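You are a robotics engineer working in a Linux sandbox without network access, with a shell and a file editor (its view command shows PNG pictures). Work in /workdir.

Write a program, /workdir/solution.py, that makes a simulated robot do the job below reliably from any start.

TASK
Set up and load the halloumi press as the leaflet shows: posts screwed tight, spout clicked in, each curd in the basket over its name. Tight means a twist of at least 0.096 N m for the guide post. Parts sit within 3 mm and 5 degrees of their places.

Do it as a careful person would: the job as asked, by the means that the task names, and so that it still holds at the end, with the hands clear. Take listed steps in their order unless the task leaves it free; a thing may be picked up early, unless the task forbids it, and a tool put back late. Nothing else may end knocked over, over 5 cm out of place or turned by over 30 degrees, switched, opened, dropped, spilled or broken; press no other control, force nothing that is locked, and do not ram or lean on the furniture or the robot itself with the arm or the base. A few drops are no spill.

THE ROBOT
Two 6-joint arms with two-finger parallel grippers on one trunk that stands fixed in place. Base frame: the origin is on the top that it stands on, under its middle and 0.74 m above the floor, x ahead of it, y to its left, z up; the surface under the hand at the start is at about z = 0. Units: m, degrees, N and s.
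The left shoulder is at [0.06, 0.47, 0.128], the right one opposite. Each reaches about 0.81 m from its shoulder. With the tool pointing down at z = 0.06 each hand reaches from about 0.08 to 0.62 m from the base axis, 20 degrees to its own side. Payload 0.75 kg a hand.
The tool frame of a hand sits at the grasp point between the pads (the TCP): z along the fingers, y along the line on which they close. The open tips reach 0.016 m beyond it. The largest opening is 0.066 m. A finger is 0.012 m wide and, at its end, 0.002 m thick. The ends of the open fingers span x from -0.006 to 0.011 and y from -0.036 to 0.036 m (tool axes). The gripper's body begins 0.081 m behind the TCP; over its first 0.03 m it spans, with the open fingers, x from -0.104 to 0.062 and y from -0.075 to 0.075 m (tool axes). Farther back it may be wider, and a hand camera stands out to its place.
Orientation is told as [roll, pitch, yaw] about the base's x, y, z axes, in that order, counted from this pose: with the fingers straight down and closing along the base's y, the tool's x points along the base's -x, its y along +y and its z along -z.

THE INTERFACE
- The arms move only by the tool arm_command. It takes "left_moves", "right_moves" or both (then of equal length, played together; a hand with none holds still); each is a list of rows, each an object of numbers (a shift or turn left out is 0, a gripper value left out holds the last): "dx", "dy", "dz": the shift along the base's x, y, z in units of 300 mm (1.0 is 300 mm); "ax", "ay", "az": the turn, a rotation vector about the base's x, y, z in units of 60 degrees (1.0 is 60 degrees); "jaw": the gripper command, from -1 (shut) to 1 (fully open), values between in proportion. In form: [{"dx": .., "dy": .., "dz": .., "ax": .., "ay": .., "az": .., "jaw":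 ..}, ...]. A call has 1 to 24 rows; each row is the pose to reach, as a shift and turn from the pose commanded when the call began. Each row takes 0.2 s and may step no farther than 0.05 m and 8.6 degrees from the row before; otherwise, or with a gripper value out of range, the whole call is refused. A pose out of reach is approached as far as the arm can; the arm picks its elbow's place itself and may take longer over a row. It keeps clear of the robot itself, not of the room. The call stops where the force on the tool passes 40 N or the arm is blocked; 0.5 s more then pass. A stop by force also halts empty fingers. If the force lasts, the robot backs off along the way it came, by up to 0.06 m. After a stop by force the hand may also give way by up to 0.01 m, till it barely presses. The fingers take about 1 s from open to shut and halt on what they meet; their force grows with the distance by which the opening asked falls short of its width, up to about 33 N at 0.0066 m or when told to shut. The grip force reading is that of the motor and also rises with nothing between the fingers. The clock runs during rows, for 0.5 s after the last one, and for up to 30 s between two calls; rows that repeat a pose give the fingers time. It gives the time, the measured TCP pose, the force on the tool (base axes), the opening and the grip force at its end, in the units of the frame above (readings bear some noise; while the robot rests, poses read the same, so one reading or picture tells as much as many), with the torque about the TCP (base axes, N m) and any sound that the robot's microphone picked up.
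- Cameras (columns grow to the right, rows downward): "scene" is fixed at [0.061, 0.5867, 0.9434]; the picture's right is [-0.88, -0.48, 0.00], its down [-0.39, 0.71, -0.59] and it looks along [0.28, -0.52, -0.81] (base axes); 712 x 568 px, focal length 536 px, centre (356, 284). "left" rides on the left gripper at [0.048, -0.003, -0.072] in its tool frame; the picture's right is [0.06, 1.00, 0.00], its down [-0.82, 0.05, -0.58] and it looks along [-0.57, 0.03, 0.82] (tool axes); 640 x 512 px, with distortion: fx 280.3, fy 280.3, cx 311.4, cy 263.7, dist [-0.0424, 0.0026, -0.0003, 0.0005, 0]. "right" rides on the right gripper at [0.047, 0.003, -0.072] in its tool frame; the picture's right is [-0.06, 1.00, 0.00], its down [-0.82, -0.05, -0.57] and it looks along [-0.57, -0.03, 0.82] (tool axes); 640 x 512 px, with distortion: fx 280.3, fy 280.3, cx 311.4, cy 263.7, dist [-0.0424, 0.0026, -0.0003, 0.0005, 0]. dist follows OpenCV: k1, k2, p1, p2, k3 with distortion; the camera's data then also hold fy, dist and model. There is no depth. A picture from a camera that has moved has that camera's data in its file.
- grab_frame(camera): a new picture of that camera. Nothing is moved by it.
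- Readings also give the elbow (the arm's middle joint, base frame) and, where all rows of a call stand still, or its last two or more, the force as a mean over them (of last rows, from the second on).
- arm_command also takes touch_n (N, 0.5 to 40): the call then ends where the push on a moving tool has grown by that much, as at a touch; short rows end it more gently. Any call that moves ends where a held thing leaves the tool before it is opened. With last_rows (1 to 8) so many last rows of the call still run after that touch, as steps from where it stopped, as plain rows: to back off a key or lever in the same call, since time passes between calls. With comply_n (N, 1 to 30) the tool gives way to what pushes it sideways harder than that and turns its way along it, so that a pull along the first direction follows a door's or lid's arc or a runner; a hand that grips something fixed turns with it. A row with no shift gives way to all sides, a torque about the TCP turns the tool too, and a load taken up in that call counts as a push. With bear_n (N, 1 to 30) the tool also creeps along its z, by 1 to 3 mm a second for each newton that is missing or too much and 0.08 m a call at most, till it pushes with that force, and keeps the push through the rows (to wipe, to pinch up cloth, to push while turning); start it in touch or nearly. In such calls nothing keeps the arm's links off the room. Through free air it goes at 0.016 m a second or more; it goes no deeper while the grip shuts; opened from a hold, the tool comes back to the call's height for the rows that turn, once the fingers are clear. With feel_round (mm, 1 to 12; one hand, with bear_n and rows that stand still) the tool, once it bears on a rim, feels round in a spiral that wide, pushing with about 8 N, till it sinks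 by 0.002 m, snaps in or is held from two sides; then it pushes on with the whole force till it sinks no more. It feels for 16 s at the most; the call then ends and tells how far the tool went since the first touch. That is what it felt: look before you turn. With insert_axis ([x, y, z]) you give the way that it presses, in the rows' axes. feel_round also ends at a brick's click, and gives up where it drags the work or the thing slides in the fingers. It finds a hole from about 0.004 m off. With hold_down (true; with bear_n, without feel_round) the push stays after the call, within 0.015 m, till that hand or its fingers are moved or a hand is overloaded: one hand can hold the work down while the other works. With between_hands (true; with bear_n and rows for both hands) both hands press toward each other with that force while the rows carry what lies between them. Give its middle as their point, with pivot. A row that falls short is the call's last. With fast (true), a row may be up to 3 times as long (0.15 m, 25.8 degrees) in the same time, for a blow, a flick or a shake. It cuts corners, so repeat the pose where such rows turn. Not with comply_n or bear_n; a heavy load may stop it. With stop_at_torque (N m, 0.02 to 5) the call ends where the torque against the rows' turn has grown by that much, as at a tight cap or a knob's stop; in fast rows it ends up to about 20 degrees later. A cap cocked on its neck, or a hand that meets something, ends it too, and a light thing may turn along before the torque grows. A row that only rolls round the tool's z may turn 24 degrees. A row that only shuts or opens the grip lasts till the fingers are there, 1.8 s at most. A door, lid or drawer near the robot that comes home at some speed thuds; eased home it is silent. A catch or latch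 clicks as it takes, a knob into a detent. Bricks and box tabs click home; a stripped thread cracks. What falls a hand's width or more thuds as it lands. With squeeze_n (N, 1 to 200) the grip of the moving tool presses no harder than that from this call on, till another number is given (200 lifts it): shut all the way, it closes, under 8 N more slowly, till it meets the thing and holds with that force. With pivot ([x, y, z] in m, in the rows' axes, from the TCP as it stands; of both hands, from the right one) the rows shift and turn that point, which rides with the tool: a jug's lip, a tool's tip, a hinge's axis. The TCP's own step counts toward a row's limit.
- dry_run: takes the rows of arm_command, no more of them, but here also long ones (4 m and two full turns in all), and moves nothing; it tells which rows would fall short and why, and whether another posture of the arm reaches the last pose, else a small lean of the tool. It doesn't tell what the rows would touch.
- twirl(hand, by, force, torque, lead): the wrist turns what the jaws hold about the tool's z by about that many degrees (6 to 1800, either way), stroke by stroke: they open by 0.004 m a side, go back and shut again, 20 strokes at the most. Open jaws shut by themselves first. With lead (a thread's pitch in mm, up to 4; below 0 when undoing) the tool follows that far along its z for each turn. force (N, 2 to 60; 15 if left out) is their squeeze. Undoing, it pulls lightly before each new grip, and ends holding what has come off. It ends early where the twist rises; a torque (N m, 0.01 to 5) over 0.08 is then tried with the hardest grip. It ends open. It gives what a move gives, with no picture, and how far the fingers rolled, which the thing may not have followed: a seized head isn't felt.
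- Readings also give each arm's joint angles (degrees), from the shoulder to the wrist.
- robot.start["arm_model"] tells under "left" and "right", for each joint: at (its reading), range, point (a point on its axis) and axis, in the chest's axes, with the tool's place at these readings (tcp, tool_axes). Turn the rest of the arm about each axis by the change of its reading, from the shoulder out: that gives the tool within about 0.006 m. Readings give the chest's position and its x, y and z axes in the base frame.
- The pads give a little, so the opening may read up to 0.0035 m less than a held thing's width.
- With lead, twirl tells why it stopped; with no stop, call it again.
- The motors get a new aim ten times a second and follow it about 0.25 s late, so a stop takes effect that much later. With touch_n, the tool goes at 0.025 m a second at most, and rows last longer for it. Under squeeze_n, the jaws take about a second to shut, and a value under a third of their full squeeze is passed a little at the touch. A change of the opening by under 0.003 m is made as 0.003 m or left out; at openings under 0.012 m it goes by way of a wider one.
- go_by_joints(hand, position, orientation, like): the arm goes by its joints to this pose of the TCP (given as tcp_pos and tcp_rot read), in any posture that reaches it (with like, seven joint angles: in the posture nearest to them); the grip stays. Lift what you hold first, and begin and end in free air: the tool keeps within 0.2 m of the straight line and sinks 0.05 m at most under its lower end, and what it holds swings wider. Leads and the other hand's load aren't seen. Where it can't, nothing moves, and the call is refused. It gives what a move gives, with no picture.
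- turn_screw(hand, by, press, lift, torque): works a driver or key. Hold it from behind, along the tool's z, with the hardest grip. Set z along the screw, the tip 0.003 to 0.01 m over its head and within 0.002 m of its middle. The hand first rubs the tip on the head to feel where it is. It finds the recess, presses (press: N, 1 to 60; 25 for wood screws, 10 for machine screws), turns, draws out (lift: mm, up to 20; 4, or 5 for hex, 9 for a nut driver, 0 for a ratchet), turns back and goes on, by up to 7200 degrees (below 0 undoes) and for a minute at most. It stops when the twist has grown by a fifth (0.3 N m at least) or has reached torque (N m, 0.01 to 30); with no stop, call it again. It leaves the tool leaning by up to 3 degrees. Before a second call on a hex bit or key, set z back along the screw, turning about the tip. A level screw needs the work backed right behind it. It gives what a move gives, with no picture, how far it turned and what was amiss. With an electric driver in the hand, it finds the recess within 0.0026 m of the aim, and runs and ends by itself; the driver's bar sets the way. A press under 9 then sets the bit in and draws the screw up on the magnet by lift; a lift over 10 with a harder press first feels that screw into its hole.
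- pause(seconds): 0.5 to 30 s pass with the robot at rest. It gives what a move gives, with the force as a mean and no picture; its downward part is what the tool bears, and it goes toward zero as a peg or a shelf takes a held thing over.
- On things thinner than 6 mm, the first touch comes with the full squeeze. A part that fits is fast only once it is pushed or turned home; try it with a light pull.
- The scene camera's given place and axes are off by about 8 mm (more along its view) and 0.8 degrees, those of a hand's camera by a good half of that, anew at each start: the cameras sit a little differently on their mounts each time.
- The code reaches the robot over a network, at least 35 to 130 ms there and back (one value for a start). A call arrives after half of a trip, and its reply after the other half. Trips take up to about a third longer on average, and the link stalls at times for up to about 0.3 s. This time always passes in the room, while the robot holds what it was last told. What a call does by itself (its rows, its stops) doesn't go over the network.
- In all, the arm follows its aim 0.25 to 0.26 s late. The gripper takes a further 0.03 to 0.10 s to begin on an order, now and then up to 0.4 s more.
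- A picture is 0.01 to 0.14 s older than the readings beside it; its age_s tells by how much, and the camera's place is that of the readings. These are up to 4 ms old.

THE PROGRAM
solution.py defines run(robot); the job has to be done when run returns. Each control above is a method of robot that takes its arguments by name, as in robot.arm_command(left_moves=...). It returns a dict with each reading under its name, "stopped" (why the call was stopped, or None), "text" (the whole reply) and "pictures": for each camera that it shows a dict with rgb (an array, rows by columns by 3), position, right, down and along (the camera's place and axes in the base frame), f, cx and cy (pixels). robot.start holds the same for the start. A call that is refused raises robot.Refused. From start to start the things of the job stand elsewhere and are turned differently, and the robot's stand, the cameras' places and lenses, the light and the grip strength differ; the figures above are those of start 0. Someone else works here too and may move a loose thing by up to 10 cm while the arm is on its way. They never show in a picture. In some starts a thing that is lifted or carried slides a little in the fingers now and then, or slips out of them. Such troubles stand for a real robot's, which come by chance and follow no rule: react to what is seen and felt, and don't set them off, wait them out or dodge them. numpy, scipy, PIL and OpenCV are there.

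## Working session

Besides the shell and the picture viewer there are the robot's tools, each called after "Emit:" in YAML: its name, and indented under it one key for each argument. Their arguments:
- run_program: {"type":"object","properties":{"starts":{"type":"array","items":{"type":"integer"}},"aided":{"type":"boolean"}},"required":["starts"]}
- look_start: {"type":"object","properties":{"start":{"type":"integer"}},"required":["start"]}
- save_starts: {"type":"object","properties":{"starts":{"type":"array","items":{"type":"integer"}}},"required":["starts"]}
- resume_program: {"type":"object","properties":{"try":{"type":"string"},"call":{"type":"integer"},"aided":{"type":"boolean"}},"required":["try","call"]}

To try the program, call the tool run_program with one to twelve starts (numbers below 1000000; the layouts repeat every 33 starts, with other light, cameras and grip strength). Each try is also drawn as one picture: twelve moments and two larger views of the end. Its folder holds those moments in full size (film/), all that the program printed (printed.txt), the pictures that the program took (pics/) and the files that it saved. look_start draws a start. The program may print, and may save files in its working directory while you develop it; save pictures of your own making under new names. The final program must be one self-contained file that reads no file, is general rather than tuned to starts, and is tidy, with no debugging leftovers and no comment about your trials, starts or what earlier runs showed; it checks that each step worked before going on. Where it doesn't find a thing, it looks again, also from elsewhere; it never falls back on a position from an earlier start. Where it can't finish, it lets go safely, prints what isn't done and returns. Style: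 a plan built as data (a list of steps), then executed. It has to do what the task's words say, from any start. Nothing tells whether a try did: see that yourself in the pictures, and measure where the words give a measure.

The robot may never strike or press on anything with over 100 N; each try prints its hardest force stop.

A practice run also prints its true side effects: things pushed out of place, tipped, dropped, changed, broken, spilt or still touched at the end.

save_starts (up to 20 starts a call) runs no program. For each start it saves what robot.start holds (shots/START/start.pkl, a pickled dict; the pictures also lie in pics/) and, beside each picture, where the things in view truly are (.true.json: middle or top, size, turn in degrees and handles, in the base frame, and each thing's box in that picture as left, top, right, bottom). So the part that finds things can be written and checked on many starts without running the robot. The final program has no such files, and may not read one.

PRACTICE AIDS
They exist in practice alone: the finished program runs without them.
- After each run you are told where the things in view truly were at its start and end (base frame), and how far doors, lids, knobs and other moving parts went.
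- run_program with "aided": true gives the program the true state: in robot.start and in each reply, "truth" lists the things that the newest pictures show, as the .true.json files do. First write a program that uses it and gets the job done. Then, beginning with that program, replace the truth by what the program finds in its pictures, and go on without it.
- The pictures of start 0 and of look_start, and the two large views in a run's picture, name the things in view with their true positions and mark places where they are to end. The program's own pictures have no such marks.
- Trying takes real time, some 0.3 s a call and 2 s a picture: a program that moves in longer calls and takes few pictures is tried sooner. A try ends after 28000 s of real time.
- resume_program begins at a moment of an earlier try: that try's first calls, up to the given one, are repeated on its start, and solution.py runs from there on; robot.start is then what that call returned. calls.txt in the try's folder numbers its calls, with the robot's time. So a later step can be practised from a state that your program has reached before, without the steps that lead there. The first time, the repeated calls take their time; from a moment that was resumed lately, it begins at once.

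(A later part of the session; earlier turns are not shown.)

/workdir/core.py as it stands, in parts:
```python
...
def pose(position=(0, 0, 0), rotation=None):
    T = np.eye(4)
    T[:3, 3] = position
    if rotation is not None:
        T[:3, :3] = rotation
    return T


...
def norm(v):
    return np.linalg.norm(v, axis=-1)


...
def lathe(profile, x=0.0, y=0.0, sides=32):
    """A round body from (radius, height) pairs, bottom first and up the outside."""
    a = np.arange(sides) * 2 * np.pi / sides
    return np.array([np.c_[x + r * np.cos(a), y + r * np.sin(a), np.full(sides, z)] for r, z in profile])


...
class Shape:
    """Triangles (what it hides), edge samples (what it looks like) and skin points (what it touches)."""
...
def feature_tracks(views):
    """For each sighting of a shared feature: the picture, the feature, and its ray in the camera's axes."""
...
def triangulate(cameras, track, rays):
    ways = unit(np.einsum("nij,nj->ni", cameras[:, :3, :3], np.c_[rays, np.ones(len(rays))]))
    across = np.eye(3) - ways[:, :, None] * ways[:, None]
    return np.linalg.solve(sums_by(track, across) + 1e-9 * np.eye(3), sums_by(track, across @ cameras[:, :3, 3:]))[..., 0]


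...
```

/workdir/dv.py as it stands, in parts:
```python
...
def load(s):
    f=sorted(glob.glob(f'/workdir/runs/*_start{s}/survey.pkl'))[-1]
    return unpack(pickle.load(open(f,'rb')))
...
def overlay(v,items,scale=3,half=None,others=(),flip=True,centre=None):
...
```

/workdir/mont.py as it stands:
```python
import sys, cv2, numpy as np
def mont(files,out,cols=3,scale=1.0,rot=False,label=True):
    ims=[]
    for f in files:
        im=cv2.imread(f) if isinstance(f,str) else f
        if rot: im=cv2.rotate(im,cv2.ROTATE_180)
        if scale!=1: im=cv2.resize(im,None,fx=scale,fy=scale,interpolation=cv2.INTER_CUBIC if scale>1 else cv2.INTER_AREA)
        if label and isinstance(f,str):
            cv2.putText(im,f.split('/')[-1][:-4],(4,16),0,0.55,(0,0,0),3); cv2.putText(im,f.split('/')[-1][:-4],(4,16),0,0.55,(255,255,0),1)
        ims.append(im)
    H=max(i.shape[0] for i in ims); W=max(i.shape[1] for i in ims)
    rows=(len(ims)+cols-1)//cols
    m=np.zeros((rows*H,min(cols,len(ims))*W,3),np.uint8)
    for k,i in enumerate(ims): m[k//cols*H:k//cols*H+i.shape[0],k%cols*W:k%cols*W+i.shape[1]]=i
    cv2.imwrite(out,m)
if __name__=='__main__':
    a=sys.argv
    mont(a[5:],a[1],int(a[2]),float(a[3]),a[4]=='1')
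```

View /workdir/v/m.png

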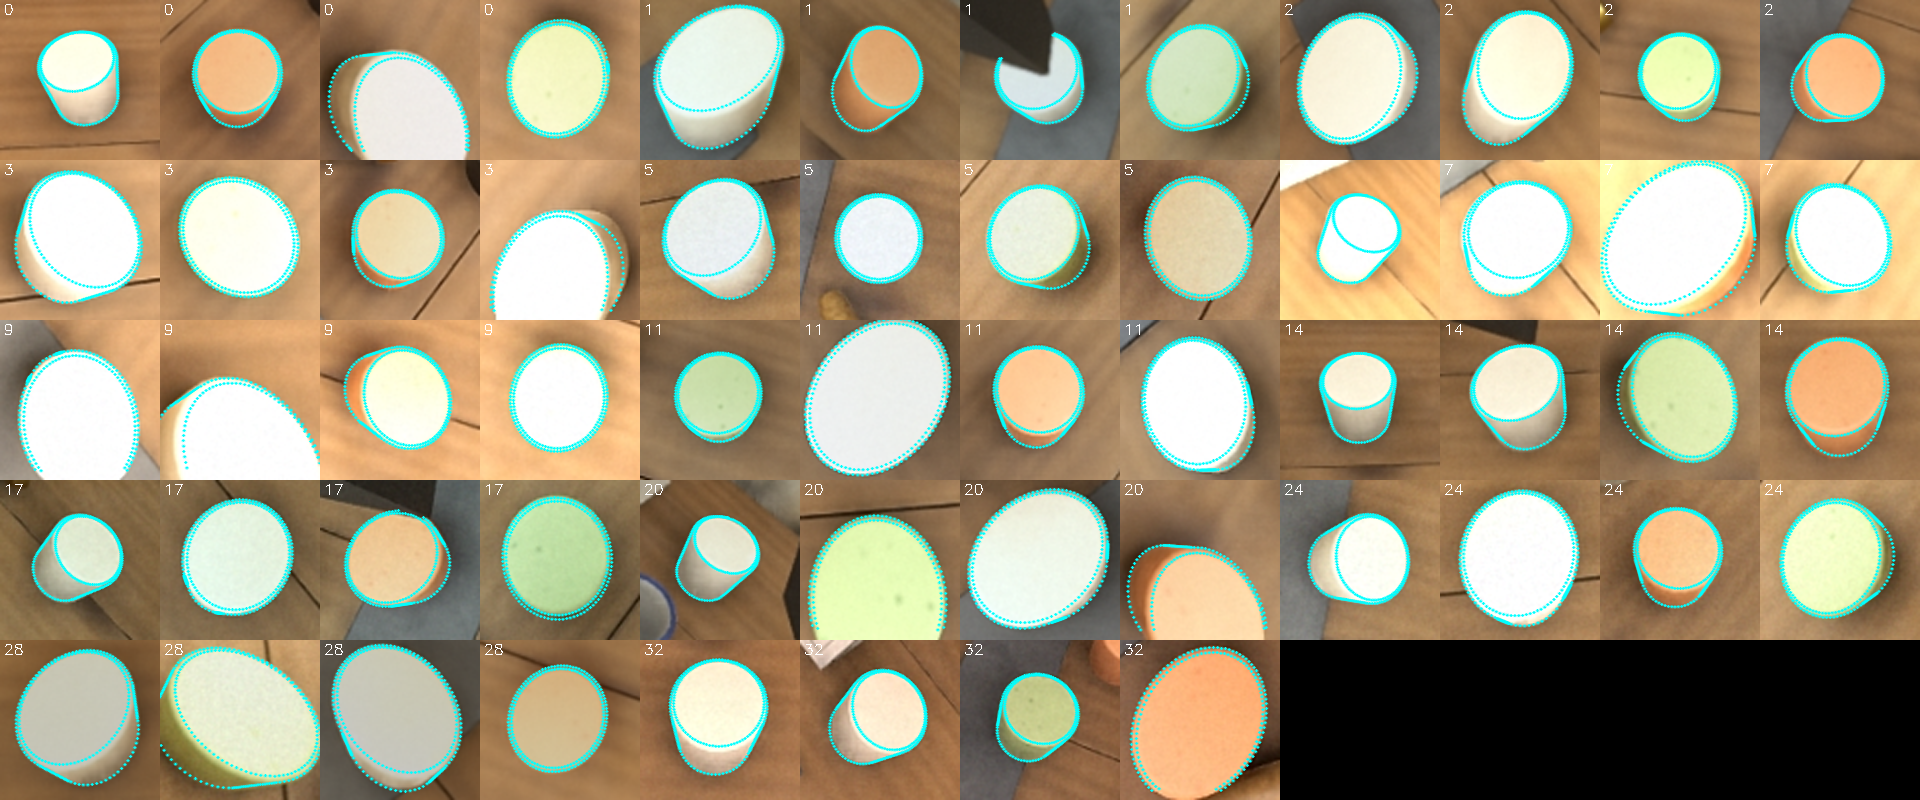

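```bash
cd /workdir && cat > t_wall.py <<'EOF'
from dv import *
ims=[]
for st in (0,3,11,28):
    A,V=load(st); pic,tr,rays=feature_tracks(V); cams=np.array([v.pose for v in V])[pic]; M=triangulate(cams,tr,rays)
    loc=np.einsum('nji,nj->ni',cams[:,:3,:3],M[tr]-cams[:,:3,3]); e=norm(loc[:,:2]/loc[:,2:]-rays)*280
    n=np.bincount(tr); ok=(np.bincount(tr,e)/n<0.4)&(n>=3); M=M[ok]
    w=M[(M[:,2]>0.03)&(M[:,0]>0.8)&(abs(M[:,1])<.6)]; l=M[(M[:,1]>0.66)&(M[:,0]<0.8)&(abs(M[:,2])>.02)]; t=M[abs(M[:,2])<.002]
    print(st,'wall x',np.percentile(w[:,0],[5,50,95]),'left y',len(l),np.percentile(l[:,1],[5,50,95]) if len(l) else '','table',t[:,:2].min(0),t[:,:2].max(0))
    if st in (0,11):
        cyl=lambda pr,x,y: Shape([lathe(pr,x,y)])
        S=[(cyl([(0,0),(52,0),(52,45),(42,45),(42,110),(25,110),(25,400),(0,400)],-30,0),pose())]+[(cyl([(0,0),(105,0),(105,20),(70,20),(70,170),(0,170)],60,y),pose()) for y in(470,-470)]
        ims+=[overlay(V[k],S,1) for k in (9,11,23)]
mont(ims,'v/m.png',3)
EOF
python3 t_wall.py
```

```text
0 wall x [0.85 0.86 0.86] left y 20 [1.05 1.05 1.05] table [ 0.02 -0.21] [0.75 1.05]
3 wall x [0.84 0.85 0.86] left y 9 [0.98 0.99 0.99] table [ 0.03 -0.66] [0.83 0.54]
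11 wall x [0.85 0.85 0.86] left y 4 [1.24 1.24 1.25] table [-0.03 -1.01] [0.79 0.37]
28 wall x [0.85 0.86 0.86] left y 12 [1.15 1.15 1.17] table [ 0.06 -0.58] [ 0.84 -0.13]
```

View /workdir/v/m.png

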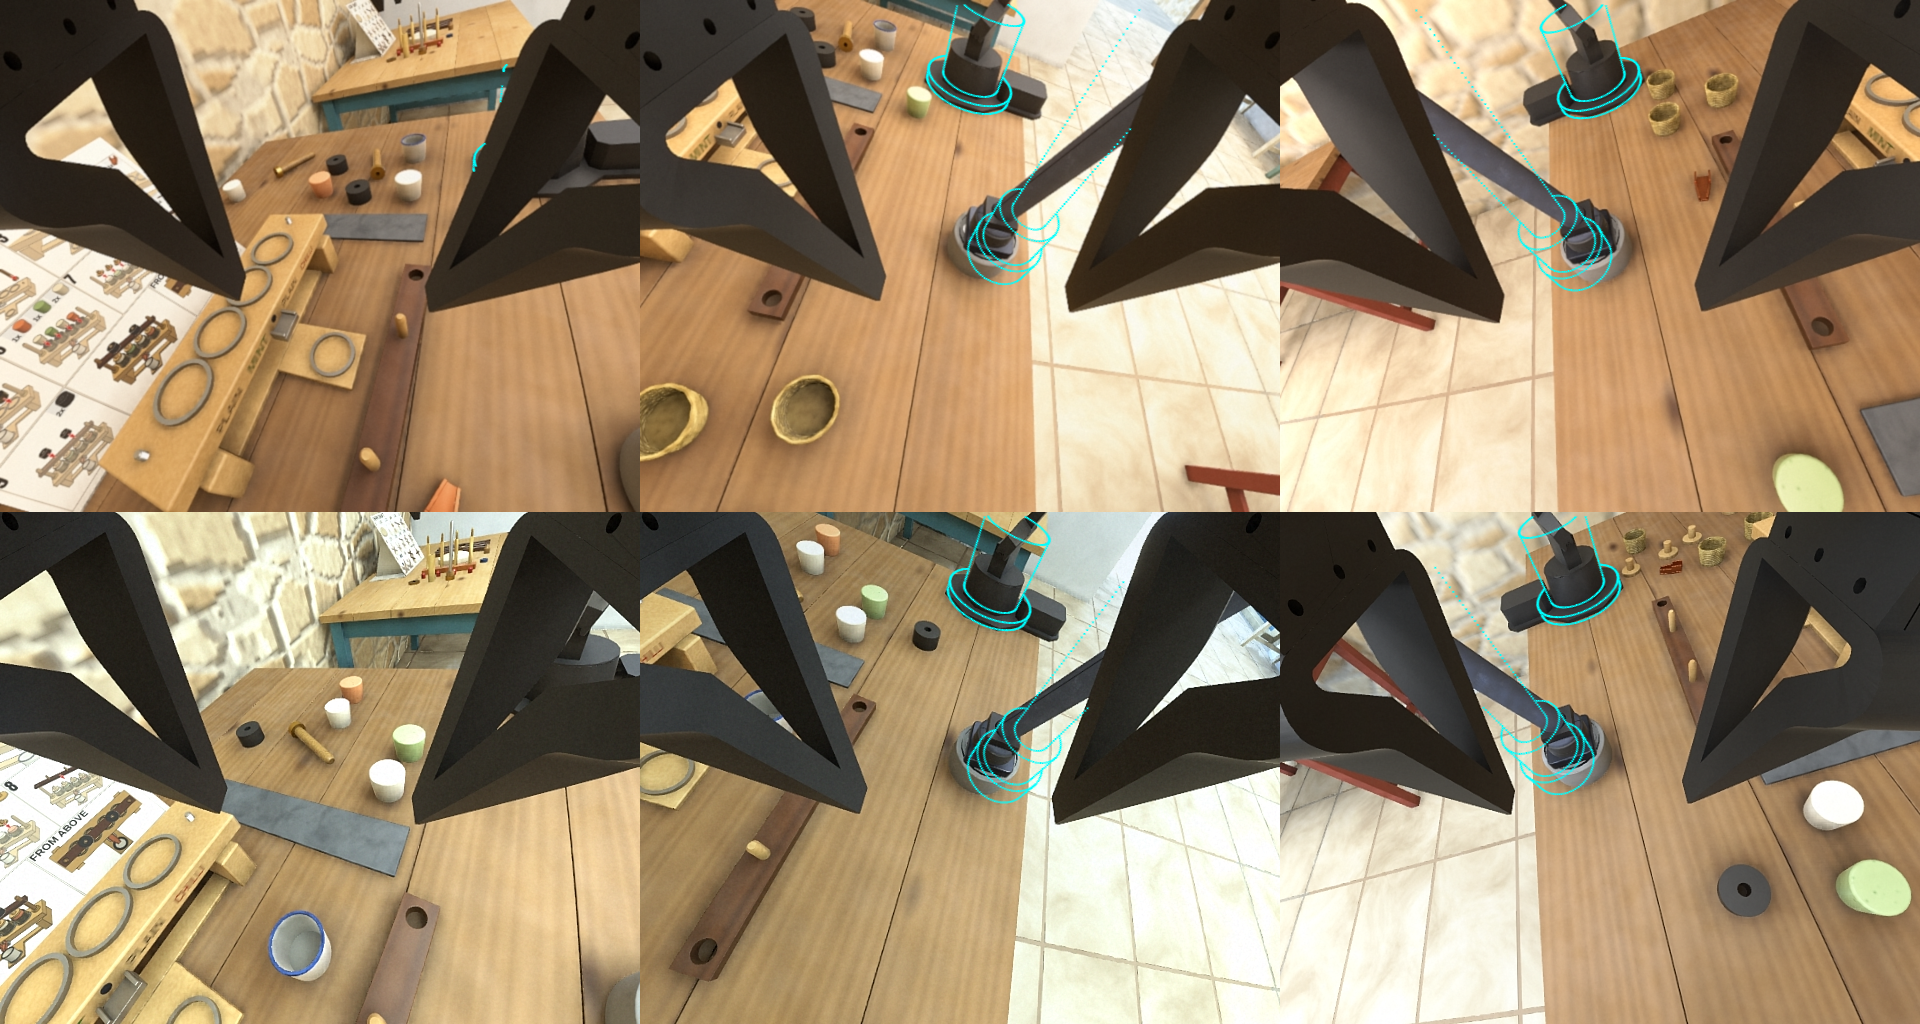

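```bash
cd /workdir && ls && wc -l src/*
```

```text
__pycache__
an1.py
an10.py
an2.py
an3.py
an4.py
an5.py
an6.py
an7.py
an8.py
an9.py
build.py
core.py
devlib.py
dims.py
dv.py
geo.py
kin.py
m1.py
m2.py
m3.py
m4.py
m5.py
mont.py
pics
runs
sfm.py
shots
solution.py
src
start0
t_cal.py
t_col.py
t_det.py
t_det2.py
t_leaf.py
t_mos.py
t_show.py
t_wall.py
v
x_ident.py
x_ident2.py
x_servo.py
x_survey.py
  144 src/a_base.py
  123 src/b_shapes.py
  205 src/c_sight.py
  140 src/d_arm.py
  114 src/e_calibration.py
  189 src/f_finding.py
  915 total
```

```bash
cd /workdir && cat src/a_base.py src/b_shapes.py
```

```text
"""Sets up and loads the halloumi press in the order of its leaflet.

The arms first calibrate themselves from their own pictures. Every part has a
mesh model that is fitted to the edges in those pictures: on the table, in the
fingers and in its place. The job is a list of steps, each one checked by sight.
"""
import itertools
from dataclasses import dataclass, field

import cv2
import numpy as np
from scipy import sparse
from scipy.optimize import linear_sum_assignment
from scipy.spatial import cKDTree
from scipy.spatial.transform import Rotation

MM = 0.001
DEG = np.pi / 180
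UP = np.array([0.0, 0.0, 1.0])
HANDS = ("left", "right")
SIDE = {"left": 1, "right": -1}


class Trouble(Exception):
    """A step did not go as it should."""


# ---------------------------------------------------------------- rigid poses

def turn(vector):
    return Rotation.from_rotvec(vector).as_matrix()


def turn_of(matrix):
    return Rotation.from_matrix(matrix).as_rotvec()


def about_z(a):
    c, s = np.cos(a), np.sin(a)
    return np.array([[c, -s, 0], [s, c, 0], [0, 0, 1]])


def about_y(a):
    c, s = np.cos(a), np.sin(a)
    return np.array([[c, 0, s], [0, 1, 0], [-s, 0, c]])


def pose(position=(0, 0, 0), rotation=None):
    T = np.eye(4)
    T[:3, 3] = position
    if rotation is not None:
        T[:3, :3] = rotation
    return T


def inverse(T):
    return pose(-T[:3, :3].T @ T[:3, 3], T[:3, :3].T)


def apply(T, points):
    return np.asarray(points) @ T[:3, :3].T + T[:3, 3]


def shifted(T, shift):
    return pose(T[:3, 3] + shift, T[:3, :3])


def nudged(T, twist):
    """T shifted by twist[:3] and turned about its own origin by twist[3:]."""
    return pose(T[:3, 3] + twist[:3], turn(twist[3:]) @ T[:3, :3])


def twist_between(A, B):
    return np.r_[B[:3, 3] - A[:3, 3], turn_of(B[:3, :3] @ A[:3, :3].T)]


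def norm(v):
    return np.linalg.norm(v, axis=-1)


def unit(v):
    return v / np.maximum(norm(v), 1e-12)[..., None]


def orthonormal(matrix):
    u, _, v = np.linalg.svd(matrix)
    return u @ v


def wrap(angle):
    return (angle + np.pi) % (2 * np.pi) - np.pi


def heading(T):
    return np.arctan2(T[1, 0], T[0, 0])


def lean(T):
    return np.arccos(np.clip(T[2, 2], -1, 1))


def tool_axes(yaw, tilt=0.0):
    """Fingers down, then tilted by tilt toward the compass direction yaw."""
    return about_z(yaw) @ about_y(np.pi - tilt)


# ----------------------------------------------------------------- kinematics

LINKS = np.array([[0, 0, 0], [0, 0, 0], [0.05955, 0, 0.3], [0, 0, 0.2], [0, 0, 0.1], [0, 0, 0.1047]])
TCP_BEYOND_ROLL = 0.095
JOINT_LOW = np.array([-120, -95, 29, -130, 18, -166]) * DEG
JOINT_HIGH = np.array([120, 66, 165, 130, 120, 166]) * DEG


def forward(shoulder, q):
    """The tool pose, and each joint's point and axis."""
    R, p, points, axes = np.eye(3), shoulder, [], []
    for i, link in enumerate(LINKS):
        bends = i in (1, 2, 4)
        p = p + R @ link
        points.append(p)
        axes.append(R[:, 1 if bends else 2])
        R = R @ (about_y(q[i]) if bends else about_z(q[i]))
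    return pose(p + R[:, 2] * TCP_BEYOND_ROLL, R), np.array(points), np.array(axes)


def backward(shoulder, T):
    """Joint angles with the elbow up and the wrist unflipped; out of reach, the arm is stretched."""
    wrist = T[:3, 3] - T[:3, 2] * (LINKS[5, 2] + TCP_BEYOND_ROLL) - shoulder
    upper, fore, span = norm(LINKS[2]), LINKS[3, 2] + LINKS[4, 2], norm(wrist)
    cos_bend = np.clip((span ** 2 - upper ** 2 - fore ** 2) / (2 * upper * fore), -1, 1)
    bend, crook = np.arccos(cos_bend), np.arctan2(LINKS[2, 0], LINKS[2, 2])
    waist = np.arctan2(wrist[1], wrist[0])
    lift = (np.arctan2(norm(wrist[:2]), wrist[2]) - crook
            - np.arctan2(fore * np.sin(bend), upper + fore * cos_bend))
    W = (about_z(waist) @ about_y(lift + bend + crook)).T @ T[:3, :3]
    return np.array([waist, lift, bend + crook, np.arctan2(W[1, 2], W[0, 2]),
                     np.arccos(np.clip(W[2, 2], -1, 1)), np.arctan2(W[2, 1], -W[2, 0])])


def within_limits(q, grace=0.0):
    return bool(((JOINT_LOW - grace < q) & (q < JOINT_HIGH + grace)).all())


# --------------------------------------------------------------------- shapes
# A shape is a list of lofts: stacks of closed rings of points, in millimetres.

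def lathe(profile, x=0.0, y=0.0, sides=32):
    """A round body from (radius, height) pairs, bottom first and up the outside."""
    a = np.arange(sides) * 2 * np.pi / sides
    return np.array([np.c_[x + r * np.cos(a), y + r * np.sin(a), np.full(sides, z)] for r, z in profile])


def solid(*rings):
    """A convex body between anticlockwise rings, closed at both ends."""
    rings = np.array(rings, float)
    ends = [np.broadcast_to(ring.mean(0), ring.shape) for ring in (rings[0], rings[-1])]
    return np.array([ends[0], *rings, ends[1]])


def prism(outline, z0, z1):
    return solid(*[[(x, y, z) for x, y in outline] for z in (z0, z1)])


def box(x0, x1, y0, y1, z0, z1):
    return prism([(x0, y0), (x1, y0), (x1, y1), (x0, y1)], z0, z1)


def hoop(inner, outer, z0, z1, x=0.0, y=0.0):
    return lathe([(outer, z0), (outer, z1), (inner, z1), (inner, z0)], x, y, 24)


def mirrored(loft):
    return loft[:, ::-1] * [1, -1, 1]


class Shape:
    """Triangles (what it hides), edge samples (what it looks like) and skin points (what it touches)."""

    def __init__(self, lofts, step=2.0, grain=3.0):
        self.lofts = [rings.reshape(-1, 3) * MM for rings in lofts]
        triangles, edges = [], []
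        for rings in lofts:
            ahead = np.roll(rings, -1, 1)
            a, b, c, d = rings[:-1], ahead[:-1], ahead[1:], rings[1:]
            normal = unit(np.cross(c - a, d - b))
            triangles += [np.stack([a, b, c], 2), np.stack([a, c, d], 2)]
            padded = np.concatenate([-normal[:1], normal, -normal[-1:]])
            edges.append(np.stack([rings, ahead, padded[:-1], padded[1:]], 2).reshape(-1, 4, 3))
            walls = slice(int(np.ptp(rings[0], axis=0).max() == 0),
                          len(a) - int(np.ptp(rings[-1], axis=0).max() == 0))
            edges.append(np.stack([a, d, np.roll(normal, 1, 1), normal], 2)[walls].reshape(-1, 4, 3))
        triangles = np.concatenate([t.reshape(-1, 3, 3) for t in triangles])
        area = norm(np.cross(triangles[:, 1] - triangles[:, 0], triangles[:, 2] - triangles[:, 0])) / 2
        self.triangles = triangles[area > 1e-6] * MM

        edges = np.concatenate(edges)
        count = np.ceil(norm(edges[:, 1] - edges[:, 0]) / step).astype(int)
        share = np.concatenate([(np.arange(n) + 0.5) / max(n, 1) for n in count])[:, None]
        edges = np.repeat(edges, count, 0)
        self.points = (edges[:, 0] * (1 - share) + edges[:, 1] * share) * MM
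        self.tangents = unit(edges[:, 1] - edges[:, 0])
        self.normals = edges[:, 2:]
        self.crease = (self.normals[:, 0] * self.normals[:, 1]).sum(1) < 0.7

        rng = np.random.default_rng(0)
        chosen = rng.choice(len(area), int(6 * area.sum() / grain ** 2), p=area / area.sum())
        skin = np.einsum("nk,nkd->nd", rng.dirichlet([1, 1, 1], len(chosen)), triangles[chosen])
        skin = np.vstack([self.points[self.crease] / MM, skin])
        self.skin = skin[np.unique(np.floor(skin / grain), axis=0, return_index=True)[1]] * MM
        corners = self.triangles.reshape(-1, 3)
        self.centre = (corners.min(0) + corners.max(0)) / 2
        self.radius = norm(corners - self.centre).max()


# The board's frame: origin on the table under the middle of its top, x away from the names.
DECK = 86
FRONT = -49.5
RING_Y = (99, 33, -33, -99)
STUD_Y = 157
STUD_TOP = 95.5
CUP_SEAT = (-105, 0, 7.5)
CRADLE_SEAT = (FRONT - 0.5, 0, 65.7)
PEG_Y = 66
PEG_TOP = 55
BEAM_TOP = 16
POST_LENGTH = 125
CURD_HEIGHT = 44
BASKET_FLOOR = 3
FOLLOWER_HEIGHT = 30
SLATE_TOP = 5.3

SPOUT_WALLS = [box(0, 21.4, 9.2, 11.8, 2, 16), prism([(21.4, 9.2), (49, 4.5), (49, 6.7), (21.4, 11.8)], 2, 10)]
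BOARD_SIDES = [box(-59.5, 59.5, 130, 159.5, 0, 61), box(-70, FRONT, 13.3, 16.4, 65.7, 70.6),
               lathe([(3.7, DECK), (3.7, STUD_TOP), (0, STUD_TOP)], 0, STUD_Y, 16)]
SHAPES = {
    "board": Shape([box(FRONT, -FRONT, -179.7, 179.7, 61, DECK), box(-139, -39.5, -34, 34, 0, 7.5),
                    box(-39.5, -8.5, -130, 130, 0, 7), box(-70, FRONT, -16.4, 16.4, 58.7, 65.7),
                    hoop(24.1, 28.1, 7.5, 13, CUP_SEAT[0]), *[hoop(27, 31.7, DECK, 90.4, 0, y) for y in RING_Y],
                    *BOARD_SIDES, *map(mirrored, BOARD_SIDES)], step=3),
    "beam": Shape([box(-18, 18, -176, 176, 0, BEAM_TOP),
                   *[lathe([(10, BEAM_TOP), (10, BEAM_TOP - 0.5)], 0, y, 24) for y in (-STUD_Y, STUD_Y)],
                   *[lathe([(6, BEAM_TOP), (6, 50), (3.7, PEG_TOP), (0, PEG_TOP)], 0, y, 16) for y in (-PEG_Y, PEG_Y)]]),
    "post": Shape([lathe([(0, 0), (15.5, 0), (15.5, 12), (9, 12), (9, 115), (6, POST_LENGTH), (0, POST_LENGTH)])]),
    "cup": Shape([lathe([(0, 0), (22.8, 0), (26.2, 46), (23, 46), (20.6, 3), (0, 3)])]),
    "spout": Shape([prism([(0, -11.8), (21.4, -11.8), (49, -6.7), (49, 6.7), (21.4, 11.8), (0, 11.8)], 0, 2),
                    *SPOUT_WALLS, *map(mirrored, SPOUT_WALLS)], step=1.5, grain=2),
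    "basket": Shape([lathe([(0, 0), (24.8, 0), (29, 35.8), (25.6, 35.8), (22.5, BASKET_FLOOR), (0, BASKET_FLOOR)])]),
    "curd": Shape([lathe([(0, 0), (20.4, 0), (24.2, CURD_HEIGHT - 2), (22.5, CURD_HEIGHT), (0, CURD_HEIGHT)])]),
    "follower": Shape([lathe([(0, 0), (23.5, 0), (23.5, 7.8), (8.9, 7.8), (8.9, FOLLOWER_HEIGHT), (0, FOLLOWER_HEIGHT)])]),
    "weight": Shape([lathe([(6.5, 0), (25, 0), (25, 30), (6.5, 30), (6.5, 0)])]),
    "leaflet": Shape([solid([(0, -210, 4), (3, -210, 4), (3, 210, 4), (0, 210, 4)],
                            [(148, -210, 266), (151, -210, 266), (151, 210, 266), (148, 210, 266)]),
                      box(3, 160, -210, 210, 0, 4)], step=6, grain=6),
    "slate": Shape([box(-165, 165, -33.6, 33.6, 0, SLATE_TOP)], step=4, grain=4),
}

# One finger in the tool's axes, its gripping face at y = 0, and the gripper's body.
FINGER_BLADE = solid([(-28, 7, -56), (19, 7, -56), (11, 31, -56), (-16, 31, -56)],
                     [(-16, 4, -25), (15, 4, -25), (10.5, 31, -25), (-6, 16, -25)],
                     [(-2, 0, 15.4), (7, 0, 17.9), (7, 2, 17.9), (-2, 2, 15.4)])
FINGER_ROOT = box(-30, 26, 7, 42, -81, -42)
FINGERS = {1: Shape([FINGER_BLADE, FINGER_ROOT]), -1: Shape([mirrored(FINGER_BLADE), mirrored(FINGER_ROOT)])}
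GRIPPER_BODY = Shape([box(-104, 62, -75, 75, -112, -81), box(-60, 40, -45, 45, -220, -112),
                      box(30, 62, -22, 22, -95, -62)], step=10, grain=10)
```

```bash
cd /workdir && cat src/c_sight.py src/d_arm.py
```

```text
# ------------------------------------------------------- pictures and fitting

OPPONENT = np.array([[0.3, 0.5, 0.2], [1.2, -1.2, 0.0], [0.5, 0.5, -1.0]], np.float32)
TINT = np.array([[0.3, 0.5, 0.2], [1, -1, 0], [0, 1, -1]], np.float32)
NEAR_PLANE = 0.01


@dataclass(eq=False)
class Thing:
    kind: str
    pose: np.ndarray
    flavour: str = ""
    placed: bool = False

    @property
    def shape(self):
        return SHAPES[self.kind]

    @property
    def centre(self):
        return apply(self.pose, self.shape.centre)


class View:
    """One picture of a hand's camera. Its place follows the arm's present calibration."""

    def __init__(self, arm, picture, told_pose):
        self.arm, self.told_pose, self.opening, self.rgb = arm, told_pose, arm.opening, picture["rgb"]
        self.focal = np.array([picture["f"], picture.get("fy", picture["f"])])
        self.centre = np.array([picture["cx"], picture["cy"]])
        self.dist = np.array(picture.get("dist", np.zeros(5)), float)
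        self.size = np.array(self.rgb.shape[1::-1])
        self.colour = cv2.GaussianBlur(self.rgb.astype(np.float32), (0, 0), 0.6) @ OPPONENT.T
        self.locate()

    def locate(self):
        self.reading = backward(self.arm.told_shoulder, self.told_pose @ inverse(self.arm.told_mount))
        self.tool = self.arm.tool_at(self.reading + self.arm.offsets)
        self.pose = self.tool @ self.arm.mount
        self.eye = self.pose[:3, 3]

    def project(self, points):
        local = (points - self.eye) @ self.pose[:3, :3]
        flat = local[..., :2] / np.maximum(local[..., 2:], 1e-3)
        x, y = np.moveaxis(flat.clip(-2.2, 2.2), -1, 0)
        r = x * x + y * y
        k1, k2, p1, p2, k3 = self.dist
        gain = 1 + r * (k1 + r * (k2 + r * k3))
        return np.stack([x * gain + 2 * p1 * x * y + p2 * (r + 2 * x * x),
                         y * gain + 2 * p2 * x * y + p1 * (r + 2 * y * y)], -1) * self.focal + self.centre

    def undistort(self, pixels):
        K = np.array([[self.focal[0], 0, self.centre[0]], [0, self.focal[1], self.centre[1]], [0, 0, 1]])
        return cv2.undistortPoints(np.asarray(pixels, float).reshape(-1, 1, 2), K, self.dist)[:, 0]

    def inside(self, pixels, border=4):
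        return ((pixels > border) & (pixels < self.size - 1 - border)).all(-1)

    def sample(self, pixels, image=None):
        image = self.colour if image is None else image
        return cv2.remap(image, pixels.astype(np.float32), None, cv2.INTER_LINEAR, borderMode=cv2.BORDER_REPLICATE)

    def finger_poses(self):
        return {side: self.tool @ pose((0, side * self.opening / 2, 0)) for side in FINGERS}

    def clear_mask(self):
        """1 where the fingers don't cover the picture."""
        mask = np.ones(self.rgb.shape[:2], np.uint8)
        for side, T in self.finger_poses().items():
            for loft in FINGERS[side].lofts:
                cv2.fillConvexPoly(mask, cv2.convexHull(self.project(apply(T, loft)).astype(np.int32)), 0)
        return cv2.erode(mask, np.ones((7, 7), np.uint8))

    def shows(self, points):
        """The pixels of a grid of points, and whether each lies in the picture, clear of the fingers."""
        pixels = self.project(points)
        ahead = (points - self.eye) @ self.pose[:3, 2] > NEAR_PLANE
        return pixels, ahead & self.inside(pixels) & (self.sample(pixels, self.clear_mask()) > 0)

    def tint(self, pixels):
        """Lightness, redness and yellowness, against those of the table top."""
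        return np.log(self.sample(pixels, self.rgb).astype(np.float32) + 10) @ TINT.T - self.arm.table_tint

    def hidden(self, points, bodies):
        """Which points lie behind one of the bodies, given as (shape, pose)."""
        rays = points - self.eye
        reach = norm(rays)
        rays = rays / reach[:, None]
        hidden = np.zeros(len(points), bool)
        for shape, T in bodies:
            middle = apply(T, shape.centre) - self.eye
            along = (rays @ middle).clip(0, reach)
            near = np.flatnonzero(norm(middle - rays * along[:, None]) < shape.radius)
            if len(near):
                corners = apply(T, shape.triangles) - self.eye
                sides = np.cross(corners, np.roll(corners, -1, 1))
                volume = (sides[:, 0] * corners[:, 2]).sum(1)
                sides, volume = sides[volume < 0], volume[volume < 0]
                share = (rays[near] @ sides.reshape(-1, 3).T).reshape(len(near), -1, 3)
                hit = (share <= 0).all(2) & (share.sum(2) * (reach[near, None] - MM) < volume)
                hidden[near] |= hit.any(1)
        return hidden

    def outline(self, shape, T, others=(), most=400):
        """Indices of the shape's edge samples that this picture should show."""
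        facing = np.einsum("nkd,nd->nk", shape.normals, apply(inverse(T), self.eye) - shape.points) > 0
        index = np.flatnonzero((facing[:, 0] != facing[:, 1]) | (shape.crease & facing.any(1)))
        points = apply(T, shape.points[index])
        index = index[self.inside(self.project(points)) & ((points - self.eye) @ self.pose[:3, 2] > NEAR_PLANE)]
        index = index[::1 + len(index) // (2 * most)]
        bodies = [(shape, T), *[(FINGERS[s], F) for s, F in self.finger_poses().items()],
                  *[(other.shape, other.pose) for other in others]]
        return index[~self.hidden(apply(T, shape.points[index]), bodies)]

    def across(self, points, tangents):
        """Pixels of edge samples, the edges' normals there, and pixels moved along these per metre."""
        pixels = self.project(points)
        slopes = np.stack([self.project(points + 1e-4 * axis) - pixels for axis in np.eye(3)], -1) / 1e-4
        normals = unit(np.einsum("nkd,nd->nk", slopes, tangents))[:, ::-1] * [1, -1]
        return pixels, normals, np.einsum("nk,nkd->nd", normals, slopes)

    def edge_strength(self, pixels, normals, reach):
        """Edge contrast, in 0..1, at half-pixel steps from -reach to reach across each edge."""
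        steps = np.arange(-2 * reach - 2, 2 * reach + 3) / 2
        line = pixels[:, None] + normals[:, None] * steps[:, None]
        along = normals[:, None, ::-1] * [1.2, -1.2]
        profile = (self.sample(line - along) + self.sample(line) + self.sample(line + along)) / 3
        slope = norm(profile[:, 3:-1] - profile[:, 1:-3]) / (profile[:, 2:-2, 0] + 30)
        return slope / (slope + 0.06)

    def find_edges(self, pixels, normals, reach):
        """The offset of the nearest clear edge across each sample, and its contrast."""
        strength = self.edge_strength(pixels, normals, reach)
        left, mid, right = strength[:, :-2], strength[:, 1:-1], strength[:, 2:]
        offsets = np.arange(1 - 2 * reach, 2 * reach) / 2
        merit = ((mid >= left) & (mid > right)) * mid ** 2 * np.exp(-(offsets / reach) ** 2)
        pick = np.arange(len(pixels)), merit.argmax(1)
        fine = (left - right)[pick] / np.minimum(4 * (left - 2 * mid + right)[pick], -1e-6)
        return offsets[pick[1]] + fine.clip(-0.25, 0.25), mid[pick] * (merit[pick] > 0)


def search(shape, T, views, twists, others=(), most=120):
    """The nudge of T, out of twists, that lays the most edges on edges in the pictures."""
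    scores = np.zeros(len(twists))
    for view in views:
        index = view.outline(shape, T, others, most)
        if len(index) < 10:
            continue
        points = apply(T, shape.points[index])
        pixels, normals, slopes = view.across(points, shape.tangents[index] @ T[:3, :3].T)
        moves = twists @ np.c_[slopes, np.cross(points - T[:3, 3], slopes)].T
        reach = int(min(np.abs(moves).max(), 60)) + 2
        strength = cv2.blur(view.edge_strength(pixels, normals, reach), (3, 1))
        steps = np.rint(2 * (moves + reach)).astype(int).clip(0, 4 * reach)
        scores += strength[np.arange(len(index)), steps].sum(1)
    return nudged(T, twists[scores.argmax()])


def refine(shape, T, views, spread, others=(), prior=None, reaches=(4, 3, 2, 2)):
    """Least-squares fit of the pose to the pictures' edges.

    The columns of spread are the twists by which the pose may be off the prior.
    Gives the pose and the share of the expected edges that were found there.
    """
    prior = T if prior is None else prior
    stiffness = np.linalg.inv(spread @ spread.T + 1e-12 * np.eye(6))
    found = 0.0
    for round_, reach in enumerate(reaches):
        if round_ % 2 == 0:
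            outlines = [view.outline(shape, T, others) for view in views]
        rows, offsets, contrast = [], [], []
        for view, index in zip(views, outlines):
            if len(index):
                points = apply(T, shape.points[index])
                pixels, normals, slopes = view.across(points, shape.tangents[index] @ T[:3, :3].T)
                rows.append(np.c_[slopes, np.cross(points - T[:3, 3], slopes)])
                offset, strength = view.find_edges(pixels, normals, reach)
                offsets.append(offset)
                contrast.append(strength)
        if sum(map(len, rows)) < 15:
            return T, 0.0
        rows, offsets, contrast = map(np.concatenate, (rows, offsets, contrast))
        step, error = np.zeros(6), twist_between(T, prior)
        for _ in range(4):
            miss = offsets - rows @ step
            weight = contrast ** 2 / (1 + (miss / (0.3 * reach)) ** 2) ** 2
            step = np.linalg.solve((rows.T * weight) @ rows + stiffness,
                                   (rows.T * weight) @ offsets + stiffness @ error)
        T = nudged(T, step)
        found = float(np.mean((np.abs(miss) < 1.0) * np.clip(contrast / 0.4, 0, 1) ** 2))
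    return T, found


def spread_of(x=0.0, y=0.0, z=0.0, roll=0.0, pitch=0.0, yaw=0.0, axes=np.eye(3), pivot=np.zeros(3)):
    """Twists, as columns, of so many millimetres along the axes and degrees about them, round the pivot."""
    twists = np.block([[axes, np.cross(pivot, axes.T).T], [np.zeros((3, 3)), axes]])
    return twists * np.r_[np.array([x, y, z]) * MM, np.array([roll, pitch, yaw]) * DEG]


def lattice(spread, counts):
    """All twists with counts[i] even steps from minus to plus column i of spread."""
    steps = [np.linspace(-1, 1, n) if n > 1 else [0.0] for n in counts]
    return np.array(list(itertools.product(*steps))) @ spread.T


# ----------------------------------------------------------------------- arms

WEIGHTS = 9.81 * np.array([0, 0, 0.86, 0, 0.51, 0.65])
COMPLIANCE = np.array([0, 0.17, 0.15, 0.6, 0.4, 0]) * DEG
FRICTION = np.array([0.27, 0.2, 0.25, 0.03, 0.08, 0.05]) * DEG
FRICTION_PER_SAG = 0.3
WAKE_UP = np.array([0, 0, 0, 0, 0, 0.9]) * DEG
WIDEST = 0.066
ROW_SHIFT, ROW_TURN = 0.03, 6 * DEG
PATH_ROWS = 19


def camera_pose(picture):
    return pose(picture["position"], orthonormal(np.c_[picture["right"], picture["down"], picture["along"]]))


class Arm:
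    """One arm, in true angles and poses. Its moves make up for the sag and friction of its joints."""

    def __init__(self, robot, hand):
        model, chest = robot.start["arm_model"][hand], np.array(robot.start["chest position"])
        self.robot, self.hand = robot, hand
        self.shoulder = self.told_shoulder = np.round(chest + model["point"][1], 3)
        self.offsets, self.load, self.jaw, self.mounts_seen = np.zeros(6), 0.0, WIDEST, []
        self.table_tint = np.zeros(3, np.float32)
        self.read(robot.start)
        self.mount = self.told_mount = inverse(self.tool) @ camera_pose(robot.start["pictures"][hand])
        self.command = self.reading + self.sag(self.reading)

    def read(self, reply):
        axes = Rotation.from_euler("xyz", reply[self.hand + "_tcp_rot"], degrees=True).as_matrix() @ tool_axes(0)
        self.reading = backward(self.told_shoulder, pose(reply[self.hand + "_tcp_pos"], axes))
        self.opening = reply[self.hand + "_gripper_width"]
        self.reply = reply

    @property
    def q(self):
        return self.reading + self.offsets

    @property
    def tool(self):
        return self.tool_at(self.q)

    def tool_at(self, q):
        return forward(self.shoulder, q)[0]

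    def angles_for(self, T):
        """The joint angles of a tool pose, or None where the arm can't take it."""
        q = backward(self.shoulder, T)
        return q if within_limits(q) else None

    def line(self, A, B):
        """Joint angles along the straight line from A to B, or None where it leaves the arm's reach."""
        twist = twist_between(A, B)
        count = 2 + int(max(norm(twist[:3]) / 0.008, norm(twist[3:]) / (3 * DEG)))
        path = np.array([backward(self.shoulder, nudged(A, twist * share)) for share in np.linspace(0, 1, count)])
        return path if within_limits(path[1:], 5 * DEG) and np.abs(np.diff(path, axis=0)).max() < 30 * DEG else None

    def sag(self, q):
        """By how much the command has to lead the joints so that they bear the arm and its load."""
        T, points, axes = forward(self.shoulder, q)
        levers = np.cross(axes[:, None], np.vstack([points, T[:3, 3]]) - points[:, None])[..., 2]
        return COMPLIANCE * (np.triu(levers) @ np.r_[WEIGHTS, self.load])

    def send(self, commands, **options):
        start, rows = forward(self.shoulder, self.command)[0], []
        for command in commands:
            twist = twist_between(start, forward(self.shoulder, command)[0]) / np.repeat([0.3, 60 * DEG], 3)
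            rows.append(dict(zip(("dx", "dy", "dz", "ax", "ay", "az"), twist.tolist()), jaw=2 * self.jaw / WIDEST - 1))
        self.read(self.robot.arm_command(**{self.hand + "_moves": rows}, **options))
        self.command = self.reading + self.sag(self.reading) if self.reply["stopped"] else commands[-1]

    def drive(self, targets, free=True):
        """One call through the targets. After a move through free air, the miss corrects the next command."""
        targets, way, commands = targets - self.offsets, np.zeros(6), []
        for q, step in zip(targets, np.diff([self.reading, *targets], axis=0)):
            way, sag = np.where(np.abs(step) > 0.01 * DEG, np.sign(step), way), self.sag(q)
            commands.append(q + sag + way * (FRICTION + FRICTION_PER_SAG * np.abs(sag)))
        rest = targets[-1] + sag
        self.send([*commands, commands[-1] + WAKE_UP, commands[-1] - WAKE_UP, rest + WAKE_UP, rest])
        if self.reply["stopped"]:
            raise Trouble(f"the {self.hand} arm was stopped: {self.reply['stopped']}")
        if free:
            self.command = self.command - 0.4 * np.abs(way) * (targets[-1] - self.reading)

    def follow(self, path, pace=1.0, free=True):
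        """Runs along a path of joint angles, easing in and out."""
        path = np.array(path)
        tools = [self.tool_at(q) for q in path]
        twists = np.array([twist_between(a, b) for a, b in zip(tools, tools[1:])])
        rows = np.maximum(norm(twists[:, :3]) / ROW_SHIFT, norm(twists[:, 3:]) / ROW_TURN)
        clock = np.r_[0, np.cumsum(rows / pace + 1e-6)]
        calls = int(clock[-1] / (PATH_ROWS - 3)) + 1
        span = clock[-1] / calls
        speeds = np.ones(int(span) + 1) if span < 2 else np.r_[0.3, 0.7, np.ones(int(span) - 1), 0.6, 0.25, 0.08]
        for call in range(calls):
            times = span * (call + np.cumsum(speeds) / speeds.sum())
            self.drive(np.array([np.interp(times, clock, joint) for joint in path.T]).T, free)

    def glide(self, T, pace=1.0, free=True):
        path = self.line(self.tool, T)
        if path is None:
            raise Trouble(f"the {self.hand} arm has no straight way there")
        self.follow(path, pace, free)

    def miss(self, T, tip):
        """The twist that would take the tool to T, with its shift measured at the tip, a point of the tool."""
        return twist_between(self.tool @ pose(tip), T @ pose(tip))

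    def inch(self, T, tip=(0, 0, 0), free=True):
        """A step of a few millimetres. The wrist stands in for the sticky waist and elbow where it can."""
        tool, points, axes = forward(self.shoulder, self.q)
        weights = np.repeat([1, 0.02], 3)
        slopes, miss = np.c_[np.cross(axes, apply(tool, tip) - points), axes], self.miss(T, tip)
        for moving in ([1, 3, 4, 5], [0, 1, 3, 4, 5], [1, 2, 3, 4, 5], [0, 1, 2, 3, 4, 5]):
            step = np.zeros(6)
            step[moving] = np.linalg.lstsq((slopes[moving] * weights).T, miss * weights, rcond=1e-3)[0]
            if norm((miss - step @ slopes)[3:]) < 0.9 * DEG:
                break
        self.drive(self.q + step * [[0.6], [1]], free)

    def settle(self, T, tip=(0, 0, 0), within=0.8 * MM):
        """Corrects the pose in free air till the tip is off by no more than that, or twice as much in height."""
        for _ in range(7):
            miss = self.miss(T, tip)
            if norm(miss[:3] * [1, 1, 0.5]) < within and norm(miss[3:]) < 1.2 * DEG:
                return
            self.inch(T, tip)

    def grip(self, opening, squeeze=200):
        self.jaw = float(np.clip(opening, 0, WIDEST))
        self.send([self.command] * 3, squeeze_n=squeeze)

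    def look(self):
        picture = self.robot.grab_frame(camera=self.hand)["pictures"][self.hand]
        told_tool = forward(self.told_shoulder, self.reading)[0]
        self.mounts_seen.append(inverse(told_tool) @ camera_pose(picture))
        return View(self, picture, camera_pose(picture))
```

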